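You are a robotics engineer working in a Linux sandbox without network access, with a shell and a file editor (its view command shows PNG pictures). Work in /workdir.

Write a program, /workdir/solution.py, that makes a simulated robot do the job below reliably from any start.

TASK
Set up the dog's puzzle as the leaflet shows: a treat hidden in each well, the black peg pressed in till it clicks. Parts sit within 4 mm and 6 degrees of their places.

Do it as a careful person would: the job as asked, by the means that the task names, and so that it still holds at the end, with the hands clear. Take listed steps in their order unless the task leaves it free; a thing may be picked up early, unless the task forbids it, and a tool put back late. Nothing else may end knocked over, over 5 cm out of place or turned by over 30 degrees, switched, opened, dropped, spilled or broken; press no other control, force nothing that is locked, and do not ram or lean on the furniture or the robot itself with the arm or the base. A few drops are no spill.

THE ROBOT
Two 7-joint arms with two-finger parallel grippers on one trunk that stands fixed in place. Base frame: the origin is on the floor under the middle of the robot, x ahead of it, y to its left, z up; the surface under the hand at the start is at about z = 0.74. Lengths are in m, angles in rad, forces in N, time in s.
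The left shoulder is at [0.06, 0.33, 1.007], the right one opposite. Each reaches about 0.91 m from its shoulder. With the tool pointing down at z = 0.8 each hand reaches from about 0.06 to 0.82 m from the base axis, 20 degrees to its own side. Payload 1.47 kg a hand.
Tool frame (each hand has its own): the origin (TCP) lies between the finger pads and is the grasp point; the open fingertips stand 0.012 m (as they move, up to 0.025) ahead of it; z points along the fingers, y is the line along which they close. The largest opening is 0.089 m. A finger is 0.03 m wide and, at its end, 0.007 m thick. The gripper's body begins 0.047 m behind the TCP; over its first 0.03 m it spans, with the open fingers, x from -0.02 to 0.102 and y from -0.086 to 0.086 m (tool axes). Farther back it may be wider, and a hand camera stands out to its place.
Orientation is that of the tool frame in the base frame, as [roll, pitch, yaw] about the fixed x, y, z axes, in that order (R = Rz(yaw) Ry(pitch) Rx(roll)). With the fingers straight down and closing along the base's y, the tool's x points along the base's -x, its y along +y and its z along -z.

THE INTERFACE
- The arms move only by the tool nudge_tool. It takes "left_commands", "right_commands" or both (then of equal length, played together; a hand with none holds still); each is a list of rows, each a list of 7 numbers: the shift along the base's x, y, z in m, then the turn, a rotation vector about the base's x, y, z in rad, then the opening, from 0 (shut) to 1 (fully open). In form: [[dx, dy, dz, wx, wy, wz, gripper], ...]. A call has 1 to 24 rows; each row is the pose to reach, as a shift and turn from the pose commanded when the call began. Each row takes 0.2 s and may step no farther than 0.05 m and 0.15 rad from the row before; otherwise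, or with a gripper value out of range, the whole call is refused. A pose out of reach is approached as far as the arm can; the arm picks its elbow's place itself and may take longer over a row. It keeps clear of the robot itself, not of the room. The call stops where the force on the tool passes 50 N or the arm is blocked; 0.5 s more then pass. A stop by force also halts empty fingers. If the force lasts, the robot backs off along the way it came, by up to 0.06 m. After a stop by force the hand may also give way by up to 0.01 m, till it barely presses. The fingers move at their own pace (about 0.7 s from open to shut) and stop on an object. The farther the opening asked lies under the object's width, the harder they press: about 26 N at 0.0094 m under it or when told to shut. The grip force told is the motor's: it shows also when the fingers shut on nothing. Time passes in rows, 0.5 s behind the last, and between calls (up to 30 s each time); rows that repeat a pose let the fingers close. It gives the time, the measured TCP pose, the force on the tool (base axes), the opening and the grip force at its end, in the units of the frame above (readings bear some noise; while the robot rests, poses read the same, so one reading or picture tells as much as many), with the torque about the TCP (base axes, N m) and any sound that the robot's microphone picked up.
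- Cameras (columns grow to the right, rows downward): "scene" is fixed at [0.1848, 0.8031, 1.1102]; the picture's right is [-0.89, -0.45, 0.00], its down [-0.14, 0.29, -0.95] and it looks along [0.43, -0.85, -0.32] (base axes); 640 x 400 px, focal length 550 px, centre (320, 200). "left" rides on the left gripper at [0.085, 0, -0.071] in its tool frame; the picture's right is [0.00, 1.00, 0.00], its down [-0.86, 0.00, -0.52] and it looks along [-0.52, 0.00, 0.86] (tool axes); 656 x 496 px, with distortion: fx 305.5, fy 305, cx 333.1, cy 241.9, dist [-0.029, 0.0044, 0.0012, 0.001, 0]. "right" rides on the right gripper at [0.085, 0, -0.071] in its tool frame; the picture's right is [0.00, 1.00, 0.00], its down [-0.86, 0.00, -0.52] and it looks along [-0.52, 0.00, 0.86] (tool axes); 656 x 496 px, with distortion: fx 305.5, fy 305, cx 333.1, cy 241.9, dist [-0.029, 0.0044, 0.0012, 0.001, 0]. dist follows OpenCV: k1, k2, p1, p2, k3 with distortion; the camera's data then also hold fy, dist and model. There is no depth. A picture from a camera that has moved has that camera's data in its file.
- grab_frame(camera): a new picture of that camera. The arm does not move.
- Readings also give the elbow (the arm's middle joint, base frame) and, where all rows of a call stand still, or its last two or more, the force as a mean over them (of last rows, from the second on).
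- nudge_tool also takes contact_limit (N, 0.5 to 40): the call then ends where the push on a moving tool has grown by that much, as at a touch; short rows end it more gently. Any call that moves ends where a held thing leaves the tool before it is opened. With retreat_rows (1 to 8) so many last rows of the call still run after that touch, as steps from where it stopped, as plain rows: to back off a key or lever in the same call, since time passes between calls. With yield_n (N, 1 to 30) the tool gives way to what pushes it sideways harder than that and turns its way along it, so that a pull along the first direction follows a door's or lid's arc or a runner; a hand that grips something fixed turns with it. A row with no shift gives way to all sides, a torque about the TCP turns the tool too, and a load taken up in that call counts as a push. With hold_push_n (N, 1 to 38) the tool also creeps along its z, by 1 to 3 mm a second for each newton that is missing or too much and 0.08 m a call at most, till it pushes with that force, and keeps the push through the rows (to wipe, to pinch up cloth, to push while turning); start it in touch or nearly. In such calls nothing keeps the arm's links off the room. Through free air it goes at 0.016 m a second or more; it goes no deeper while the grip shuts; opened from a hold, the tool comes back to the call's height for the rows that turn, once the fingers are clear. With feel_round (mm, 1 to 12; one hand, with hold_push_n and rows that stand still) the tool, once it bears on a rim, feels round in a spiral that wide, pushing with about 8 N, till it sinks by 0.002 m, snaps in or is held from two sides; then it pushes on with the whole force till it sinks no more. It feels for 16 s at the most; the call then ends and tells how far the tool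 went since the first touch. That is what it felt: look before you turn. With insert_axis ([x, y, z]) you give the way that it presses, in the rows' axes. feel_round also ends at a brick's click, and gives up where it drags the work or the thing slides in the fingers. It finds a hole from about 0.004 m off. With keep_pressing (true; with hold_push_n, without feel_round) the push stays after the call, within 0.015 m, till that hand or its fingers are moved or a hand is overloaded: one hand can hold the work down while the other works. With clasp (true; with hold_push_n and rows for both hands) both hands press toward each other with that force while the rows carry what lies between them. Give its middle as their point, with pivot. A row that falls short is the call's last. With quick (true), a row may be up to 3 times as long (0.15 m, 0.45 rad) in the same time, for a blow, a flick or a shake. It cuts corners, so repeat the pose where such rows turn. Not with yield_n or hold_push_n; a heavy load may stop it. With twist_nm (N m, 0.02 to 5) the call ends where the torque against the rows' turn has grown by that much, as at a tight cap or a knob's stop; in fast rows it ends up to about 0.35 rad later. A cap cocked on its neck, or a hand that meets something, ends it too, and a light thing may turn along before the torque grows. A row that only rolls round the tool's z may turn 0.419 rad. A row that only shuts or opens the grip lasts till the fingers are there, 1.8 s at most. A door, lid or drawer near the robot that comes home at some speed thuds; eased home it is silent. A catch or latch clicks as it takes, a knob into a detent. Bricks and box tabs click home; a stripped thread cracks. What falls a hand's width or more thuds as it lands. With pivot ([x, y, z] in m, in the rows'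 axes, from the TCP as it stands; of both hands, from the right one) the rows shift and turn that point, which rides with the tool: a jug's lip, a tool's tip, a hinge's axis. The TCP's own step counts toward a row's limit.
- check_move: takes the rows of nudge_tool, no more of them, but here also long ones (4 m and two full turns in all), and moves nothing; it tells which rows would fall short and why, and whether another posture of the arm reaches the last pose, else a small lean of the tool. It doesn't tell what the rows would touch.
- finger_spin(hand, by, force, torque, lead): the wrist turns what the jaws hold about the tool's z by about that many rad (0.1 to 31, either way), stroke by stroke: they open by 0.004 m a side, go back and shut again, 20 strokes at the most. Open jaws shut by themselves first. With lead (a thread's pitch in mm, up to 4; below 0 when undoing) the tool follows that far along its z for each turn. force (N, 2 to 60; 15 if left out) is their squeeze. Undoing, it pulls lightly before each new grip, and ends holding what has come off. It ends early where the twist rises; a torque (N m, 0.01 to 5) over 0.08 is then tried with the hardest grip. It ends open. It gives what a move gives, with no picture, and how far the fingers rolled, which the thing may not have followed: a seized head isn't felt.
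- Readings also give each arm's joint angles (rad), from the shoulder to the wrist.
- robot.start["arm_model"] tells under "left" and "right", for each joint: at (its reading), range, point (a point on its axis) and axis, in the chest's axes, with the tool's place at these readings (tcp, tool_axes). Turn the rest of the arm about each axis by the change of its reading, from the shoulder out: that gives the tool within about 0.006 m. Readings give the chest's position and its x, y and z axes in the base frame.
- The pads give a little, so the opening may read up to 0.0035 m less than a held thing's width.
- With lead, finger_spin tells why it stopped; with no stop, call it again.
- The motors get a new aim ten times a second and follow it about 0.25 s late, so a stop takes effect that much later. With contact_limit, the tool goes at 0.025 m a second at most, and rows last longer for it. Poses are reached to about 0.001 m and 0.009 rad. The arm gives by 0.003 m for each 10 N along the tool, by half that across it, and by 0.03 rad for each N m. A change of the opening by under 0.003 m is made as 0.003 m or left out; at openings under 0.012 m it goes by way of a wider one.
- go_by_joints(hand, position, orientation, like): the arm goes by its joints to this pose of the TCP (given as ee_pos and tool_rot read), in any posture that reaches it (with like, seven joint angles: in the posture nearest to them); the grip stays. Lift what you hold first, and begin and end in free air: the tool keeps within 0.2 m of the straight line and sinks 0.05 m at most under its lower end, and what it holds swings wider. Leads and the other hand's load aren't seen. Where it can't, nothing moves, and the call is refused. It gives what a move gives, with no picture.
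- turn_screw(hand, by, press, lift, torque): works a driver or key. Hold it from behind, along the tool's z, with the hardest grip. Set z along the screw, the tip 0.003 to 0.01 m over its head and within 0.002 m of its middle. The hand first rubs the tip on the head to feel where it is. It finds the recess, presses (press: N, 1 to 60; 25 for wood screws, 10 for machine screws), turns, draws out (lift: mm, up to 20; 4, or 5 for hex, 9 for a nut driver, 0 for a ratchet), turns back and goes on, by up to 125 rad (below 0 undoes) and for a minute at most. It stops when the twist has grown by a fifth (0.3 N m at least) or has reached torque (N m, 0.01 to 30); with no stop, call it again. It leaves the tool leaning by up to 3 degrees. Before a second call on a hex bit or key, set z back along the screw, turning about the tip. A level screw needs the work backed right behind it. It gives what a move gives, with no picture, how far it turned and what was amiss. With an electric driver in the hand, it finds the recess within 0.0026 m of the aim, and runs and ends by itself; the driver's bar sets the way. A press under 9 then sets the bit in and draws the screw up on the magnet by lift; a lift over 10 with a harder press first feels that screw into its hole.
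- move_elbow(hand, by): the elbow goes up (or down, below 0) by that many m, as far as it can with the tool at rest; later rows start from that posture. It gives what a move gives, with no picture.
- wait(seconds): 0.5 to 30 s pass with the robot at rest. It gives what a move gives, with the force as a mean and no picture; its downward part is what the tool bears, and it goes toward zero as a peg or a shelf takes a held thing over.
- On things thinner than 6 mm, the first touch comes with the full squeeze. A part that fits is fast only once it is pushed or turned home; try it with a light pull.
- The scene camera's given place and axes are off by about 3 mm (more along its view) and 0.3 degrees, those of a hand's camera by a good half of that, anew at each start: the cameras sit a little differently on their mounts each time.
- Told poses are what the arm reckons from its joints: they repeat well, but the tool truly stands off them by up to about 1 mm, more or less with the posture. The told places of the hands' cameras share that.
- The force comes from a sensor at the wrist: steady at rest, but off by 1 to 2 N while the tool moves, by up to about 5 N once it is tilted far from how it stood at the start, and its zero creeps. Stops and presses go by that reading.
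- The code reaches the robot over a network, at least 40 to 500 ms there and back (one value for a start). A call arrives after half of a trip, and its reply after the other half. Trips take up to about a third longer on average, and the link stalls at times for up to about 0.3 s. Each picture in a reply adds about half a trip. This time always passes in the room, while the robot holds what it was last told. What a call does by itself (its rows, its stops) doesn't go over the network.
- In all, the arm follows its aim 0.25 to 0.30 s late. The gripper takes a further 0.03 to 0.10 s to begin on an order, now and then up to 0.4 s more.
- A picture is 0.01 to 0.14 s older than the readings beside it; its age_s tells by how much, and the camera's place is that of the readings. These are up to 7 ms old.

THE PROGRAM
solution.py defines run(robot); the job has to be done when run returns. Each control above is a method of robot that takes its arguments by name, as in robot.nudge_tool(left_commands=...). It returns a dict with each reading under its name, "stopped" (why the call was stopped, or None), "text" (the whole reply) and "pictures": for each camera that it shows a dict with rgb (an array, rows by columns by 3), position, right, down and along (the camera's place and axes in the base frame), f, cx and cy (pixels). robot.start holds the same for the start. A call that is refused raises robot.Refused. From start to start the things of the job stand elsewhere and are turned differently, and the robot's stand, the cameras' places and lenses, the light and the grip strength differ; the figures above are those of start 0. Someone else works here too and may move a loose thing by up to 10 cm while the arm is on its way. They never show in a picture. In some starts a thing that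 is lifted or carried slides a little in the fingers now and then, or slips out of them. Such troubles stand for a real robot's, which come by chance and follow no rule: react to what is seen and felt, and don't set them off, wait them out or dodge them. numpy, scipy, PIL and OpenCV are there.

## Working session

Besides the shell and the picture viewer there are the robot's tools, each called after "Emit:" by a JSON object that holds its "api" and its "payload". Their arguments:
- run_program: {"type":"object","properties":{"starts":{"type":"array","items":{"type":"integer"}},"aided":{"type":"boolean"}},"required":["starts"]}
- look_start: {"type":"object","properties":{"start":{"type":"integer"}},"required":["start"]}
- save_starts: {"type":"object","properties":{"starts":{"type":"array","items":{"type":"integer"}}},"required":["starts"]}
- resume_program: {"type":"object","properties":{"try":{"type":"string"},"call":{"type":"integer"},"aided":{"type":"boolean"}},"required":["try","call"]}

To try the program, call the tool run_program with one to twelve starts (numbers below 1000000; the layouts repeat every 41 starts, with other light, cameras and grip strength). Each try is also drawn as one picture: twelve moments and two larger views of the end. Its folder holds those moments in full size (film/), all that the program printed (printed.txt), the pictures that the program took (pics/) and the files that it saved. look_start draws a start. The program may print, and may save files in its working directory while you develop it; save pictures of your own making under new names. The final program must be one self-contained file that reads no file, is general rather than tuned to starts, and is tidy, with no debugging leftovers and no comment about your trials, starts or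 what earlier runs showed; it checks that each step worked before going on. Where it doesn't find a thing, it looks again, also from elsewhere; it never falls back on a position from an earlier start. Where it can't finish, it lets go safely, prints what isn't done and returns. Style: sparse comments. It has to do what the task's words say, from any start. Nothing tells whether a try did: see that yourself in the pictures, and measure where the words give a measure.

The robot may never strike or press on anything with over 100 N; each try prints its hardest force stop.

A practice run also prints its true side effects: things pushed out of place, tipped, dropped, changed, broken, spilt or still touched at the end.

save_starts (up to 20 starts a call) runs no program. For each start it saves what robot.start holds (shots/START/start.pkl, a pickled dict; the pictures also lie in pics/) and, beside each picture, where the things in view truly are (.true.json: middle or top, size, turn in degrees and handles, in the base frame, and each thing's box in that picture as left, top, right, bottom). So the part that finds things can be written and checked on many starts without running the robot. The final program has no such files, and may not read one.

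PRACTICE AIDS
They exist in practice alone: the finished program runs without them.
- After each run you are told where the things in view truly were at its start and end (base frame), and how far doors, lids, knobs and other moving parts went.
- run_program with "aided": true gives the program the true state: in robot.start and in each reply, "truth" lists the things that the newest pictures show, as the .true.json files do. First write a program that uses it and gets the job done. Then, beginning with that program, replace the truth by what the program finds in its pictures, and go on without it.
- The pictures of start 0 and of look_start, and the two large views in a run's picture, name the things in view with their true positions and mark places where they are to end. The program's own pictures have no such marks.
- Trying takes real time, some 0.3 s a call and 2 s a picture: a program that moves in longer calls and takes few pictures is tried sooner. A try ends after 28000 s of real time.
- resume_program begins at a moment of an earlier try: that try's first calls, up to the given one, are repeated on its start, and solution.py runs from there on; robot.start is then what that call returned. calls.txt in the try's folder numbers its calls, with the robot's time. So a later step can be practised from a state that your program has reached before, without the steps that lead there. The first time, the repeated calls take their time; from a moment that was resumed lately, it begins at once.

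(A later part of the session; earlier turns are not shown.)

View /workdir/view/a.png

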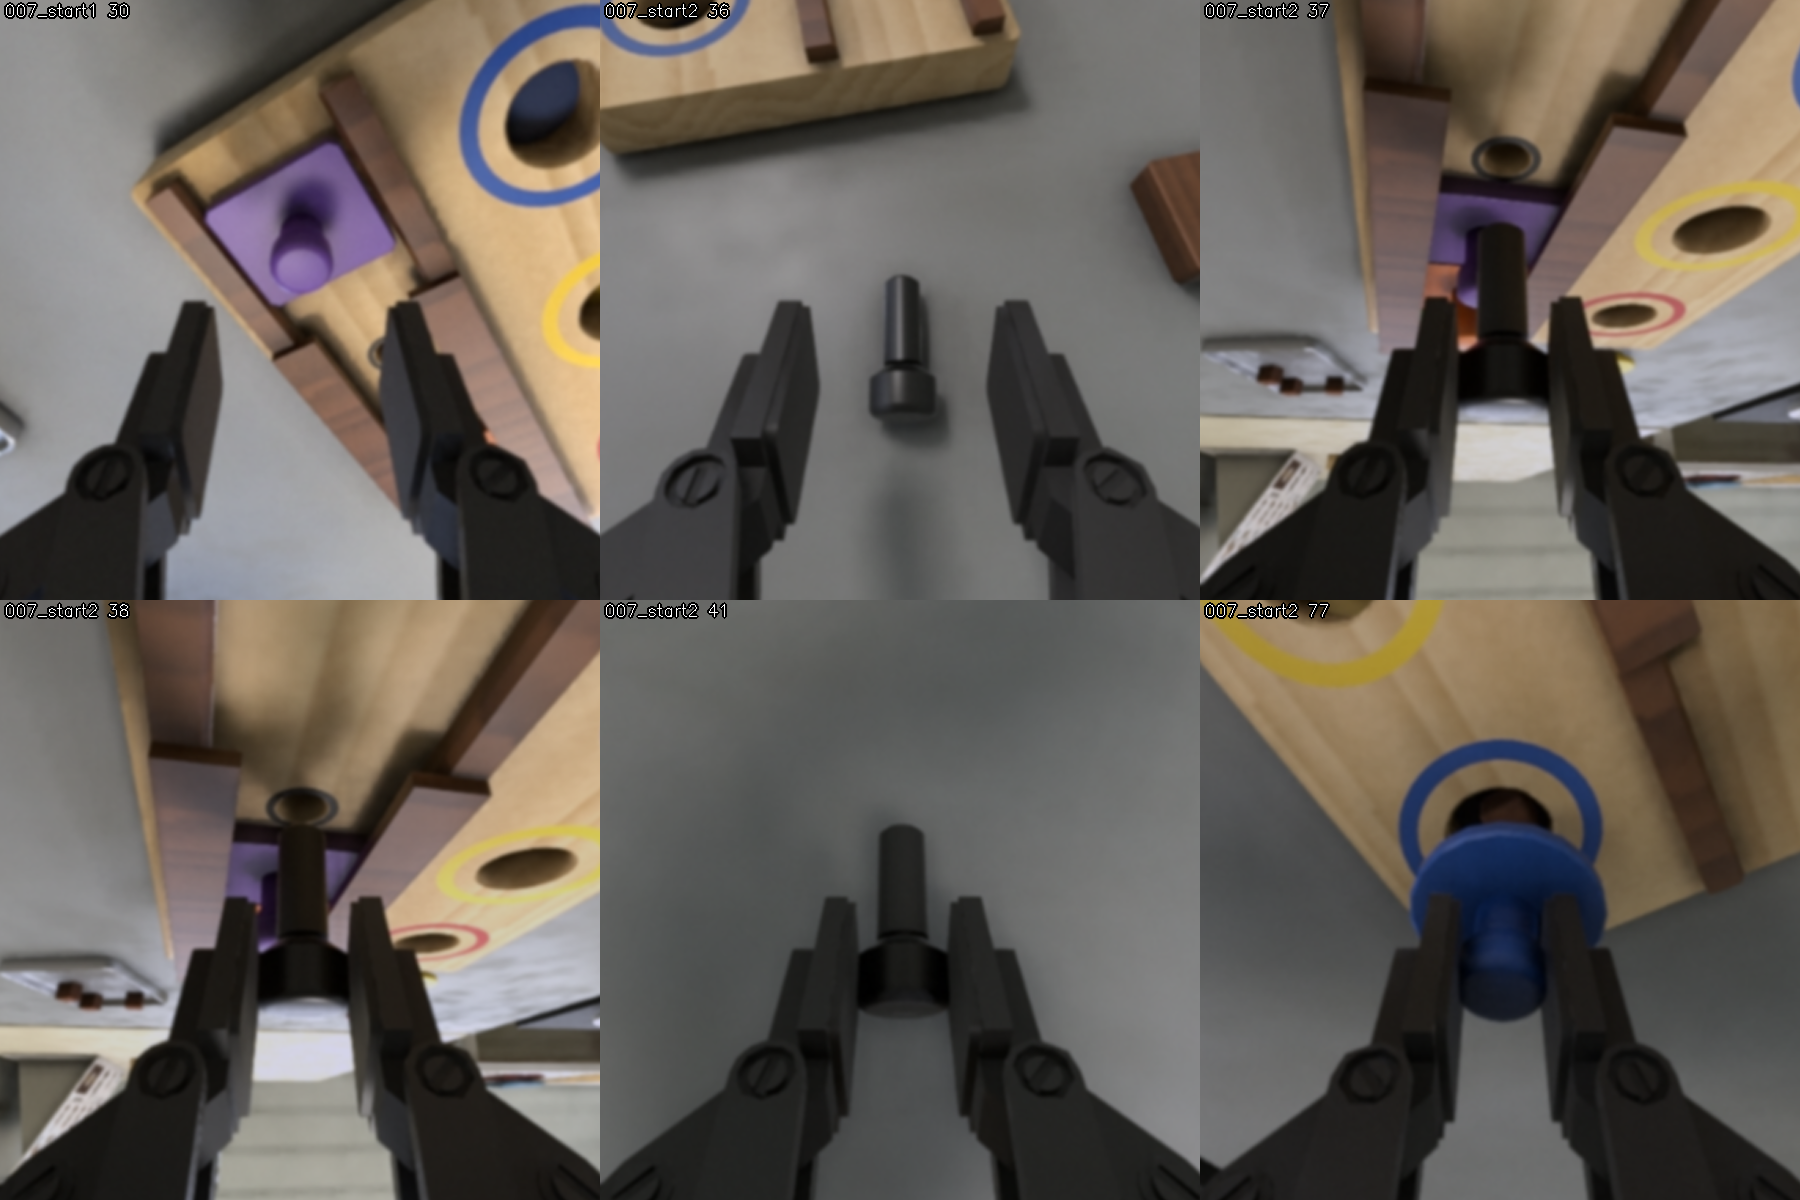

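```bash
cd /workdir; ls; wc -l src/*; cat tools/build.sh; cat src/a_model.py
```

```text
old
pics
runs
shots
solution.py
src
start0
tools
view
  149 src/a_model.py
  187 src/b_vision.py
  137 src/c_search.py
  217 src/d_arm.py
   84 src/e_places.py
  105 src/f_scene.py
  130 src/g_motion.py
  309 src/h_job.py
   82 src/z_dev.py
 1400 total
#!/bin/bash
cd /workdir
if [ "$1" = final ]; then cat src/[a-y]_*.py > solution.py; else cat src/[a-z]_*.py > solution.py; fi
python -m py_compile solution.py && wc -l solution.py; rm -rf __pycache__
"""Sets up the dog puzzle in the leaflet's order: treats, sliders, peg, treats, lids."""
import cv2
import numpy as np
from scipy.spatial.transform import Rotation

MM = 0.001
PI = np.pi
UP = np.array([0.0, 0.0, 1.0])
TABLE_Z = 0.74
CAMERA = np.array([0.085, 0.0, -0.071])
CAMERA_PITCH = 0.544


class Trouble(Exception):
    """A step did not work out."""


# ---------------------------------------------------------------- geometry

def frame(p=(0, 0, 0), w=(0, 0, 0)):
    T = np.eye(4)
    T[:3, :3] = cv2.Rodrigues(np.array(w, float))[0]
    T[:3, 3] = p
    return T


def apply(T, P):
    return np.asarray(P) @ T[:3, :3].T + T[:3, 3]


def inverse(T):
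    return np.linalg.inv(T)


def wrap(angle, period=2 * PI):
    return (angle + period / 2) % period - period / 2


def heading(v):
    return np.arctan2(v[..., 1], v[..., 0])


def norm(v):
    return np.linalg.norm(v, axis=-1)


def lean(T):
    return np.arccos(np.clip(T[2, 2], -1, 1))


def tool_axes(pose):
    """Axes of a pose (x, y, z, yaw, tilt, roll): the camera faces yaw, the fingers swing to it by tilt."""
    (c, ct, cr), (s, st, sr) = (np.moveaxis(f(pose[..., 3:, None]), -2, 0) for f in (np.cos, np.sin))
    ahead, left = np.concatenate([ct, 0 * ct, st], -1), np.concatenate([-sr * st, -cr, sr * ct], -1)
    return np.stack([c * ahead - s * left, s * ahead + c * left, np.concatenate([cr * st, -sr, -cr * ct], -1)], -2)


def tool_frame(pose):
    T = frame(pose[:3])
    T[:3, :3] = tool_axes(np.asarray(pose))
    return T


# ---------------------------------------------------------------- shapes, as convex pieces given in mm

def lathe(*profile, at=(0, 0), sides=36):
    a = np.arange(sides) * 2 * PI / sides
    return MM * np.vstack([np.c_[at[0] + r * np.cos(a), at[1] + r * np.sin(a), 0 * a + z] for r, z in profile])


def box(xs, ys, zs, cuts=2):
    return MM * np.array([(x, y, z) for x in np.linspace(*xs, cuts) for y in ys for z in zs], float)


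def plate(half_x, half_y, corner, zs):
    a = np.arange(4)[:, None] * PI / 2 + np.linspace(0, PI / 2, 4)
    middles = np.array([(1, 1), (-1, 1), (-1, -1), (1, -1)]) * (half_x - corner, half_y - corner)
    rim = (middles[:, None] + corner * np.stack([np.cos(a), np.sin(a)], -1)).reshape(-1, 2)
    return MM * np.vstack([np.c_[rim, np.full(len(rim), z)] for z in zs])


def fingertip(opening):
    """How far the fingertips stand ahead of the TCP; they swing on 55 mm links."""
    return np.sqrt(0.055 ** 2 - (opening / 2 - 0.009) ** 2) - 0.030


def finger_pieces(opening):
    w, t = opening / 2 / MM, fingertip(opening) / MM
    one = [box((-15, 15), (w, w + 7), (t - 34, t)),
           box((-10, 10), (w + 1, w + 14), (t - 55, t - 13)),
           np.vstack([box((-15, 15), (w + 4, w + 20), (t - 55, t - 39)), box((-15, 15), (10, 28), (-80, -76))]),
           np.vstack([box((-8, 8), (w + 15, w + 38), (t - 60, t - 52)), box((-8, 8), (27, 43), (-95, -85))])]
    return one + [piece * (1, -1, 1) for piece in one]


FLOOR = 32
CHANNEL_Y = 45
CHANNEL_WELLS = {"green": (-110, CHANNEL_Y), "orange": (-59, CHANNEL_Y), "purple": (-8, CHANNEL_Y)}
ROUND_WELLS = {"blue": (95, -50), "yellow": (0, -50), "red": (-95, -50)}
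PEG_HOLE = (27.4, CHANNEL_Y)
PEG_LEAN = 1.44
TOPPLED_LEAN = 2.12
DISH_FLOOR = 4
WELL_FLOOR = 7
BAY = (105, CHANNEL_Y)
SLAB = np.vstack([plate(150, 95, 5, (0, FLOOR)), box((-140, 140), (-95, 95), (0, FLOOR), 15)])
RAILS = [box((-147, 145), (3, 16), (FLOOR, 41), 15), box((-147, 145), (74, 87), (FLOOR, 41), 15),
         box((-147, 60), (3, 24), (41, 46), 11), box((-147, 60), (66, 87), (41, 46), 11),
         box((-147, -136.5), (3, 87), (FLOOR, 46))]

SHAPES = {
    "board": [SLAB] + RAILS,
    "slider": [plate(25, 28, 4.5, (0, 7)), lathe((7.7, 7), (7.7, 20)),
               lathe((7.7, 20), (10.4, 24), (10.4, 32), (8.3, 34))],
    "lid": [lathe((16.5, 0), (16.5, 7)), lathe((26, 7), (26, 12)), lathe((8, 12), (8, 25)),
            lathe((8, 25), (10.5, 29), (10.5, 37), (9, 39))],
    "peg": [lathe((5, 0), (6.5, 1.7), (6.5, 37)), lathe((6.5, 36.5), (11.7, 39), (11.7, 50.7), (10.7, 52))],
    "treat": [np.vstack([plate(6.7, 6.7, 0.2, (0, 16)), plate(8, 8, 1.5, (0.5, 15.5)), plate(8.5, 8.5, 2, (2, 14))])],
    "block": [plate(25, 25, 2, (0, 18))],
    "leaflet": [MM * np.array([(0.5 * s, y, 0.87 * s) for s in np.linspace(0, 300, 9) for y in (-210, 210)])],
}

# Outlines of the board: colour, whether it lies inside (1) or outside (-1), and pieces.
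BOARD_OUTLINES = [("timber", 1, SHAPES["board"]), ("brown", 1, RAILS)] + [
    (colour, side, [lathe((r, FLOOR), at=at, sides=60)])
    for colour, at in ROUND_WELLS.items() for side, r in ((1, 34), (-1, 28))]

# Hue and its half range in degrees, least and most saturation.
COLOURS = {"red": (2, 10, 0.45, 2), "orange": (23, 9, 0.66, 2), "yellow": (48, 8, 0.52, 2),
           "green": (126, 32, 0.25, 2), "blue": (221, 20, 0.3, 2), "purple": (267, 24, 0.27, 2),
           "brown": (17, 12, 0.27, 0.72), "timber": (28, 20, 0.19, 0.7)}


class Thing:
    def __init__(self, name, kind, colour):
        self.name, self.kind, self.colour = name, kind, colour
        self.pieces = SHAPES[kind]
        self.outlines = BOARD_OUTLINES if kind == "board" else [(colour, 1, self.pieces)]
        self.points = np.vstack(self.pieces)
        self.middle = (self.points.min(0) + self.points.max(0)) / 2
        self.T, self.score, self.missing = None, 0.0, False

    @property
    def centre(self):
        return apply(self.T, self.middle)

    def solid(self, T=None):
        return [apply(self.T if T is None else T, piece) for piece in self.pieces]
```

```bash
cd /workdir; cat src/b_vision.py src/c_search.py
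```

```text
# ---------------------------------------------------------------- pictures

def ramp(x, middle, width):
    return np.clip((x - middle) / width + 0.5, 0, 1)


class View:
    """An undistorted hand-camera picture with the table's grey scaled to 1."""

    def __init__(self, picture, tool, opening, mount, grey):
        self.K = np.array([[picture["f"], 0, picture["cx"]],
                           [0, picture.get("fy", picture["f"]), picture["cy"]], [0, 0, 1]])
        rgb = cv2.undistort(picture["rgb"].astype(np.float32), self.K, np.array(picture.get("dist", [0.0] * 5)))
        self.size = rgb.shape[:2]
        self.tool, self.told = tool, frame(picture["position"])
        self.told[:3, :3] = np.array([picture["right"], picture["down"], picture["along"]]).T
        self.remount(mount)
        self.hand = self.mask([apply(tool, piece) for piece in finger_pieces(opening)], 4)
        self.hand[-int(0.1 * self.size[0]):] = True
        self.grey = self.table_grey(rgb) if grey is None else grey
        self.rgb = cv2.GaussianBlur(rgb / self.grey.astype(np.float32), (0, 0), 0.9)
        self.hsv = cv2.cvtColor(self.rgb, cv2.COLOR_RGB2HSV)
        self.maps = {}

    def remount(self, mount):
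        self.T = self.told @ frame(mount[:3], mount[3:])
        self.inv = inverse(self.T)

    def table_grey(self, rgb):
        uv = np.mgrid[4:self.size[1]:6, 4:self.size[0]:6].reshape(2, -1).T
        P = self.on_plane(uv, TABLE_Z)
        uv = uv[(abs(P[:, 0] - 0.53) < 0.3) & (abs(P[:, 1]) < 0.53) & ~self.hand[uv[:, 1], uv[:, 0]]]
        seen = rgb[uv[:, 1], uv[:, 0]]
        return np.median(seen[np.ptp(seen, axis=1) < 0.3 * seen.max(1)], axis=0)

    def project(self, P, inv=None):
        Q = apply(self.inv if inv is None else inv, P) @ self.K.T
        return Q[..., :2] / np.maximum(Q[..., 2:], 1e-3)

    def rays(self, uv):
        return (np.c_[np.atleast_2d(uv), np.ones(len(np.atleast_2d(uv)))] @ inverse(self.K).T) @ self.T[:3, :3].T

    def on_plane(self, uv, z):
        d = self.rays(uv)
        return self.T[:3, 3] + d * (z - self.T[2, 3]) / np.minimum(d[:, 2:], -1e-3)

    def hull(self, piece):
        piece = piece[apply(self.inv, piece)[:, 2] > 0.015]
        if len(piece) < 3:
            return piece[:0], np.zeros((0, 2))
        uv = self.project(piece)
        order = cv2.convexHull(uv.astype(np.float32), returnPoints=False).ravel()
        return piece[order], uv[order]

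    def mask(self, pieces, grow=0):
        mask = np.zeros(self.size, np.uint8)
        for piece in pieces:
            uv = self.hull(piece)[1]
            if len(uv) > 2:
                corners = np.round(uv * 8).astype(np.int32)
                cv2.fillConvexPoly(mask, corners, 1, cv2.LINE_8, 3)
                if grow:
                    cv2.polylines(mask, [corners], True, 1, 2 * grow, cv2.LINE_8, 3)
        return mask.astype(bool)

    def colour(self, name):
        if name not in self.maps:
            h, s, v = cv2.split(self.hsv)
            if name == "black":
                chroma = s * v
                self.maps[name] = ramp(-v, -0.55, 0.6) * ramp(-chroma, -0.14, 0.08)
            elif name == "paper":
                self.maps[name] = ramp(v, 1.25, 0.4) * ramp(-s, -0.2, 0.1)
            else:
                hue, span, least, most = COLOURS[name]
                self.maps[name] = (ramp(-abs(wrap(h - hue, 360)), -span, 0.5 * span) * ramp(s, least, 0.14)
                                   * ramp(-s, -most, 0.1) * ramp(v, 0.14, 0.1))
        return self.maps[name]

    def sample(self, image, uv):
        flat = np.asarray(uv, np.float32).reshape(-1, uv.shape[-2], 2)
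        out = cv2.remap(image.astype(np.float32, copy=False), flat, None, cv2.INTER_LINEAR)
        return out.reshape(uv.shape[:-1] + image.shape[2:])

    def free(self, uv, hidden=None):
        u, v = np.round(uv).astype(int).T
        ok = (u > 3) & (v > 3) & (u < self.size[1] - 4) & (v < self.size[0] - 4)
        ok[ok] = ~(self.hand if hidden is None else hidden)[v[ok], u[ok]]
        return ok

    def outline(self, pieces, spacing):
        """Points on the silhouette of the pieces, and its outward normals in the picture."""
        hulls = [hull for hull in map(self.hull, pieces) if len(hull[0]) > 2]
        sides = []
        for _, uv in hulls:
            edge = np.roll(uv, -1, 0) - uv
            normal = edge[:, ::-1] * (1, -1) / (norm(edge)[:, None] + 1e-9)
            sides.append((normal, (normal * uv).sum(1)))
        points, normals = [np.zeros((0, 3))], [np.zeros((0, 2))]
        for i, (P, _) in enumerate(hulls):
            edge = np.roll(P, -1, 0) - P
            ends = np.cumsum(norm(edge))
            s = np.arange(spacing / 2, ends[-1], spacing)
            k = np.searchsorted(ends, s)
            Q, n = P[k] + edge[k] * (1 - (ends[k] - s) / norm(edge)[k])[:, None], sides[i][0][k]
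            beside = self.project(Q) + 1.5 * n
            keep = np.ones(len(Q), bool)
            for j, (normal, offset) in enumerate(sides):
                if j != i:
                    keep &= (beside @ normal.T - offset).max(1) > 0
            points.append(Q[keep])
            normals.append(n[keep])
        return np.vstack(points), np.vstack(normals)

    def edges(self, thing, T, reach, hidden):
        """Rows of model point, normal, matching picture edge and its strength."""
        found = [np.zeros((0, 8))]
        steps = np.arange(-reach - 3, reach + 4)
        spacing = {"board": 2.5, "leaflet": 5}.get(thing.kind, 0.8) * MM
        for colour, side, pieces in thing.outlines:
            P, n = self.outline([apply(T, piece) for piece in pieces], spacing)
            uv = self.project(P)
            keep = self.free(uv, hidden)
            P, n, uv = P[keep], n[keep], uv[keep]
            if not len(P):
                continue
            line = uv[:, None] + steps[:, None] * n[:, None]
            inside, rgb = self.sample(self.colour(colour), line), self.sample(self.rgb, line)
            change = rgb[:, 4:-2] - rgb[:, 2:-4]
            if colour == "black":
                slope = np.maximum(change.mean(-1), 0)
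                drop = np.minimum(3 * slope, 1) * ramp(inside[:, :-6], 0.2, 0.4)
            else:
                slope = norm(change - 0.8 * change.mean(-1, keepdims=True))
                drop = np.maximum(side * (inside[:, :-6] + inside[:, 1:-5] - inside[:, 5:-1] - inside[:, 6:]) / 2, 0)
            score = slope * drop * np.exp(-0.5 * (steps[3:-3] / reach) ** 2)
            rows, k = np.arange(len(P)), np.clip(score.argmax(1), 1, 2 * reach - 1)
            a, b, c = slope[rows, k - 1], slope[rows, k], slope[rows, k + 1]
            shift = k - reach + np.clip((c - a) / np.maximum(4 * b - 2 * a - 2 * c, 1e-6), -1, 1)
            found.append(np.c_[apply(inverse(T), P), n, uv + shift[:, None] * n, drop[rows, k]])
        return np.vstack(found)

    def misfit(self, edges, T, inv=None):
        return ((self.project(apply(T, edges[:, :3]), inv) - edges[:, 5:7]) * edges[:, 3:5]).sum(1)


def robust_step(residuals, x, spread, weights, scale):
    """Reweighted Gauss-Newton on pixel residuals, with x held near zero by its spread."""
    free = np.flatnonzero(spread)
    r = residuals(x)
    J = np.stack([(residuals(x + 1e-5 * np.eye(len(x))[i]) - r) / 1e-5 for i in free], 1)
    prior, step = 1 / spread[free] ** 2, np.zeros(len(free))
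    for _ in range(3):
        w = 0.25 * weights / (1 + ((r + J @ step) / scale) ** 2)
        step = -np.linalg.solve(J.T @ (J * w[:, None]) + np.diag(prior), J.T @ (w * r) + prior * x[free])
    x = x.copy()
    x[free] += step
    return x


FLAT = (0.02, 0.02, 0.0007, 0, 0, 0.5)
LOOSE = (0.02, 0.02, 0.02, 0.5, 0.5, 0.5)


def fit(thing, T, views, spread=FLAT, reaches=(10, 6, 4, 3), others=(), about=None):
    """Refines a pose by its outlines; returns it with the share and count of matching points."""
    about = frame(apply(T, thing.middle)) if about is None else about
    rest = inverse(about) @ T
    hidden = [view.hand | view.mask(others, 3) for view in views]
    x, spread = np.zeros(6), np.array(spread, float)

    def pose(x):
        return about @ frame(x[:3], x[3:]) @ rest

    def residuals(x):
        return np.concatenate([view.misfit(e, pose(x)) for view, e in zip(views, edges)])

    for reach in reaches:
        edges = [view.edges(thing, pose(x), reach, mask) for view, mask in zip(views, hidden)]
        weights = np.concatenate([e[:, 7] for e in edges])
        if len(weights) < 12:
            return T, 0.0, 0
        x = robust_step(residuals, x, spread, weights, reach / 4)
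    good = (abs(residuals(x)) < 1.5) & (weights > 0.25)
    return pose(x), good.mean(), good.sum()


def calibrate(board, views):
    """Fits the camera's seat on its mount together with the board; returns the seat and the match."""
    spread = np.array([0.02, 0.02, 0.0005, 0.001, 0.001, 0.2] + [0.002] * 3 + [0.003] * 3)
    x = np.zeros(12)

    def pose(x):
        return board.T @ frame(x[:3], x[3:6])

    def residuals(x):
        seat = frame(x[6:9], x[9:])
        return np.concatenate([v.misfit(e, pose(x), inverse(v.told @ seat)) for v, e in zip(views, edges)])

    for reach in (12, 8, 5, 3, 3):
        edges = [view.edges(board, pose(x), reach, view.hand) for view in views]
        weights = np.concatenate([e[:, 7] for e in edges])
        x = robust_step(residuals, x, spread, 0.2 * weights, reach / 4)
        for view in views:
            view.remount(x[6:])
    return x[6:], min(np.mean((abs(v.misfit(e, pose(x))) < 1.5) & (e[:, 7] > 0.25)) if len(e) else 0
                      for v, e in zip(views, edges))


# ---------------------------------------------------------------- finding things

def spot_board(view):
    """The board's likeliest pose by its three coloured rings, as (score, pose)."""
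    cell = 0.003
    x, y = np.meshgrid(np.arange(0.15, 0.95, cell), np.arange(-0.6, 0.6, cell), indexing="ij")
    uv = view.project(np.stack([x, y, 0 * x + TABLE_Z + FLOOR * MM], -1))
    r = np.hypot(*np.mgrid[-15:16, -15:16]) * cell / MM
    ring, around = abs(r - 31) < 3, (abs(r - 22) < 3) | (abs(r - 40) < 3)
    kernel = (ring / ring.sum() - around / around.sum()).astype(np.float32)
    match = {c: cv2.filter2D(view.sample(view.colour(c) * ~view.hand, uv), -1, kernel) for c in ROUND_WELLS}
    best, found = 0.0, None
    for yaw in np.radians(np.arange(0, 360, 2.0)):
        turn = frame(w=UP * yaw)[:2, :2]
        total = sum(np.roll(match[c], -np.round(turn @ at * MM / cell).astype(int), (0, 1))
                    for c, at in ROUND_WELLS.items())
        k = np.unravel_index(total.argmax(), total.shape)
        if total[k] > best:
            best, found = total[k], frame((x[k], y[k], TABLE_Z), UP * yaw)
    return best, found


def spot_leaflet(views):
    """The leaflet's pose from the white rim of its lower half, or None."""
    rim = [(6, y, 0, -1) for y in np.linspace(-195, 195, 14)]
    rim += [(s, 202 * k, k, 0) for s in np.linspace(15, 150, 10) for k in (-1, 1)]
    s, y, sideways, upward = np.array(rim).T
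    inner = MM * np.c_[0.5 * s, y, 0.87 * s]
    outer = inner + 22 * MM * np.c_[0.5 * upward, sideways, 0.87 * upward]
    feet = np.array([(x, y, TABLE_Z) for x in np.arange(0.7, 1.0, 0.007) for y in np.arange(-0.4, 0.4, 0.01)])
    best, found = 8, None
    for yaw in np.radians(np.arange(-21, 22, 3.0)):
        total = np.zeros(len(feet))
        for view in views:
            a, b = (view.project(feet[:, None] + apply(frame(w=UP * yaw), P)) for P in (inner, outer))
            seen = (view.free(a.reshape(-1, 2)) & view.free(b.reshape(-1, 2))).reshape(len(feet), -1)
            paper = view.colour("paper")
            total += (seen * (view.sample(paper, a) - view.sample(paper, b))).sum(1)
        if total.max() > best:
            best, found = total.max(), frame(feet[total.argmax()], UP * yaw)
    return found


def resting(thing, turn):
    """The thing's pose, so turned, on a level surface at z = 0 with its middle over the origin."""
    T = frame(-apply(turn, thing.middle)) @ turn
    T[2, 3] -= apply(T, thing.points)[:, 2].min()
    return T


def leaning(towards, by):
    return frame(w=UP * towards) @ frame(w=(0, by, 0))


def resting_poses(thing, fallen=False):
    around = np.arange(8) * PI / 4
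    spins = [frame(w=UP * yaw) for yaw in around[:{"lid": 1, "peg": 1, "slider": 4}.get(thing.kind, 2)]]
    turns = [leaning(yaw, PEG_LEAN) for yaw in around] if thing.kind == "peg" else list(spins)
    if fallen and thing.kind == "peg":
        turns += spins + [leaning(yaw, 0.5) for yaw in around[::2]]
    elif fallen and thing.kind != "treat":
        turns += [leaning(yaw, TOPPLED_LEAN) @ spin for yaw in around for spin in spins[::2]]
        turns += [leaning(0, PI) @ spin for spin in spins]
    return [resting(thing, turn) for turn in turns]


def overlap(thing, T, view, others=()):
    """How well the thing's silhouette and the patch of its colour there agree, from 0 to 1."""
    shown = ~(view.hand | view.mask(others, 2))
    inside, near = view.mask(thing.solid(T)) & shown, view.mask(thing.solid(T), 5) & shown
    colour = view.colour(thing.colour)
    if inside.sum() < 30:
        return 0.0
    return colour[inside].sum() / (inside.sum() + colour[near & ~inside].sum())


def spot(thing, view, others, ground=None):
    """Poses at which the picture shows such a thing, as (score, pose), best first.

    With a height map of the ground, it may also have toppled or lie on the board."""
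    patches = ((view.colour(thing.colour) > 0.5) & ~view.hand & ~view.mask(others, 3)).astype(np.uint8)
    patches = cv2.morphologyEx(patches, cv2.MORPH_CLOSE, np.ones((3, 3)))
    if ground is not None:
        thin = int(0.008 * view.K[0, 0] / (view.T[2, 3] - TABLE_Z)) | 1
        patches = cv2.morphologyEx(patches, cv2.MORPH_OPEN, cv2.getStructuringElement(cv2.MORPH_ELLIPSE, (thin, thin)))
    _, _, stats, middles = cv2.connectedComponentsWithStats(patches)
    starts = resting_poses(thing, ground is not None)
    height = apply(starts[0], thing.points)[:, 2].mean()
    found = []
    for area, uv in zip(stats[1:, 4], middles[1:]):
        level = TABLE_Z + (DISH_FLOOR * MM if thing.kind == "treat" else 0)
        if ground is not None:
            level = max(level, ground.under(view.on_plane(uv, TABLE_Z + FLOOR * MM + height)[0]))
        at = view.on_plane(uv, level + height)[0]
        there = frame((at[0], at[1], level))
        if area < 25 or not on_table(at):
            continue
        if not 0.35 < area / max(view.mask(thing.solid(there @ starts[0])).sum(), 1) < 2.6:
            continue
        reach = int(np.clip(0.2 * np.sqrt(area), 4, 14))
        spread = FLAT if level < TABLE_Z + 0.01 else (0.02, 0.02, 0.005, 0.15, 0.15, 0.5)
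        found.append(best_fit(thing, [there @ T for T in starts], [view], spread, (reach, reach, 4, 3), others))
    return sorted((pair for pair in found if pair[0] > 0.3), key=lambda pair: -pair[0])


def best_fit(thing, starts, views, spread, reaches, others):
    fits = [fit(thing, T, views, spread, reaches, others) for T in starts]
    return max(((share * np.mean([overlap(thing, T, view, others) for view in views]) if share > 0.2 else 0.0, T)
                for T, share, _ in fits), key=lambda pair: pair[0])


def on_table(p):
    return 0.2 < p[0] < 1.03 and -0.68 < p[1] < 0.6
```

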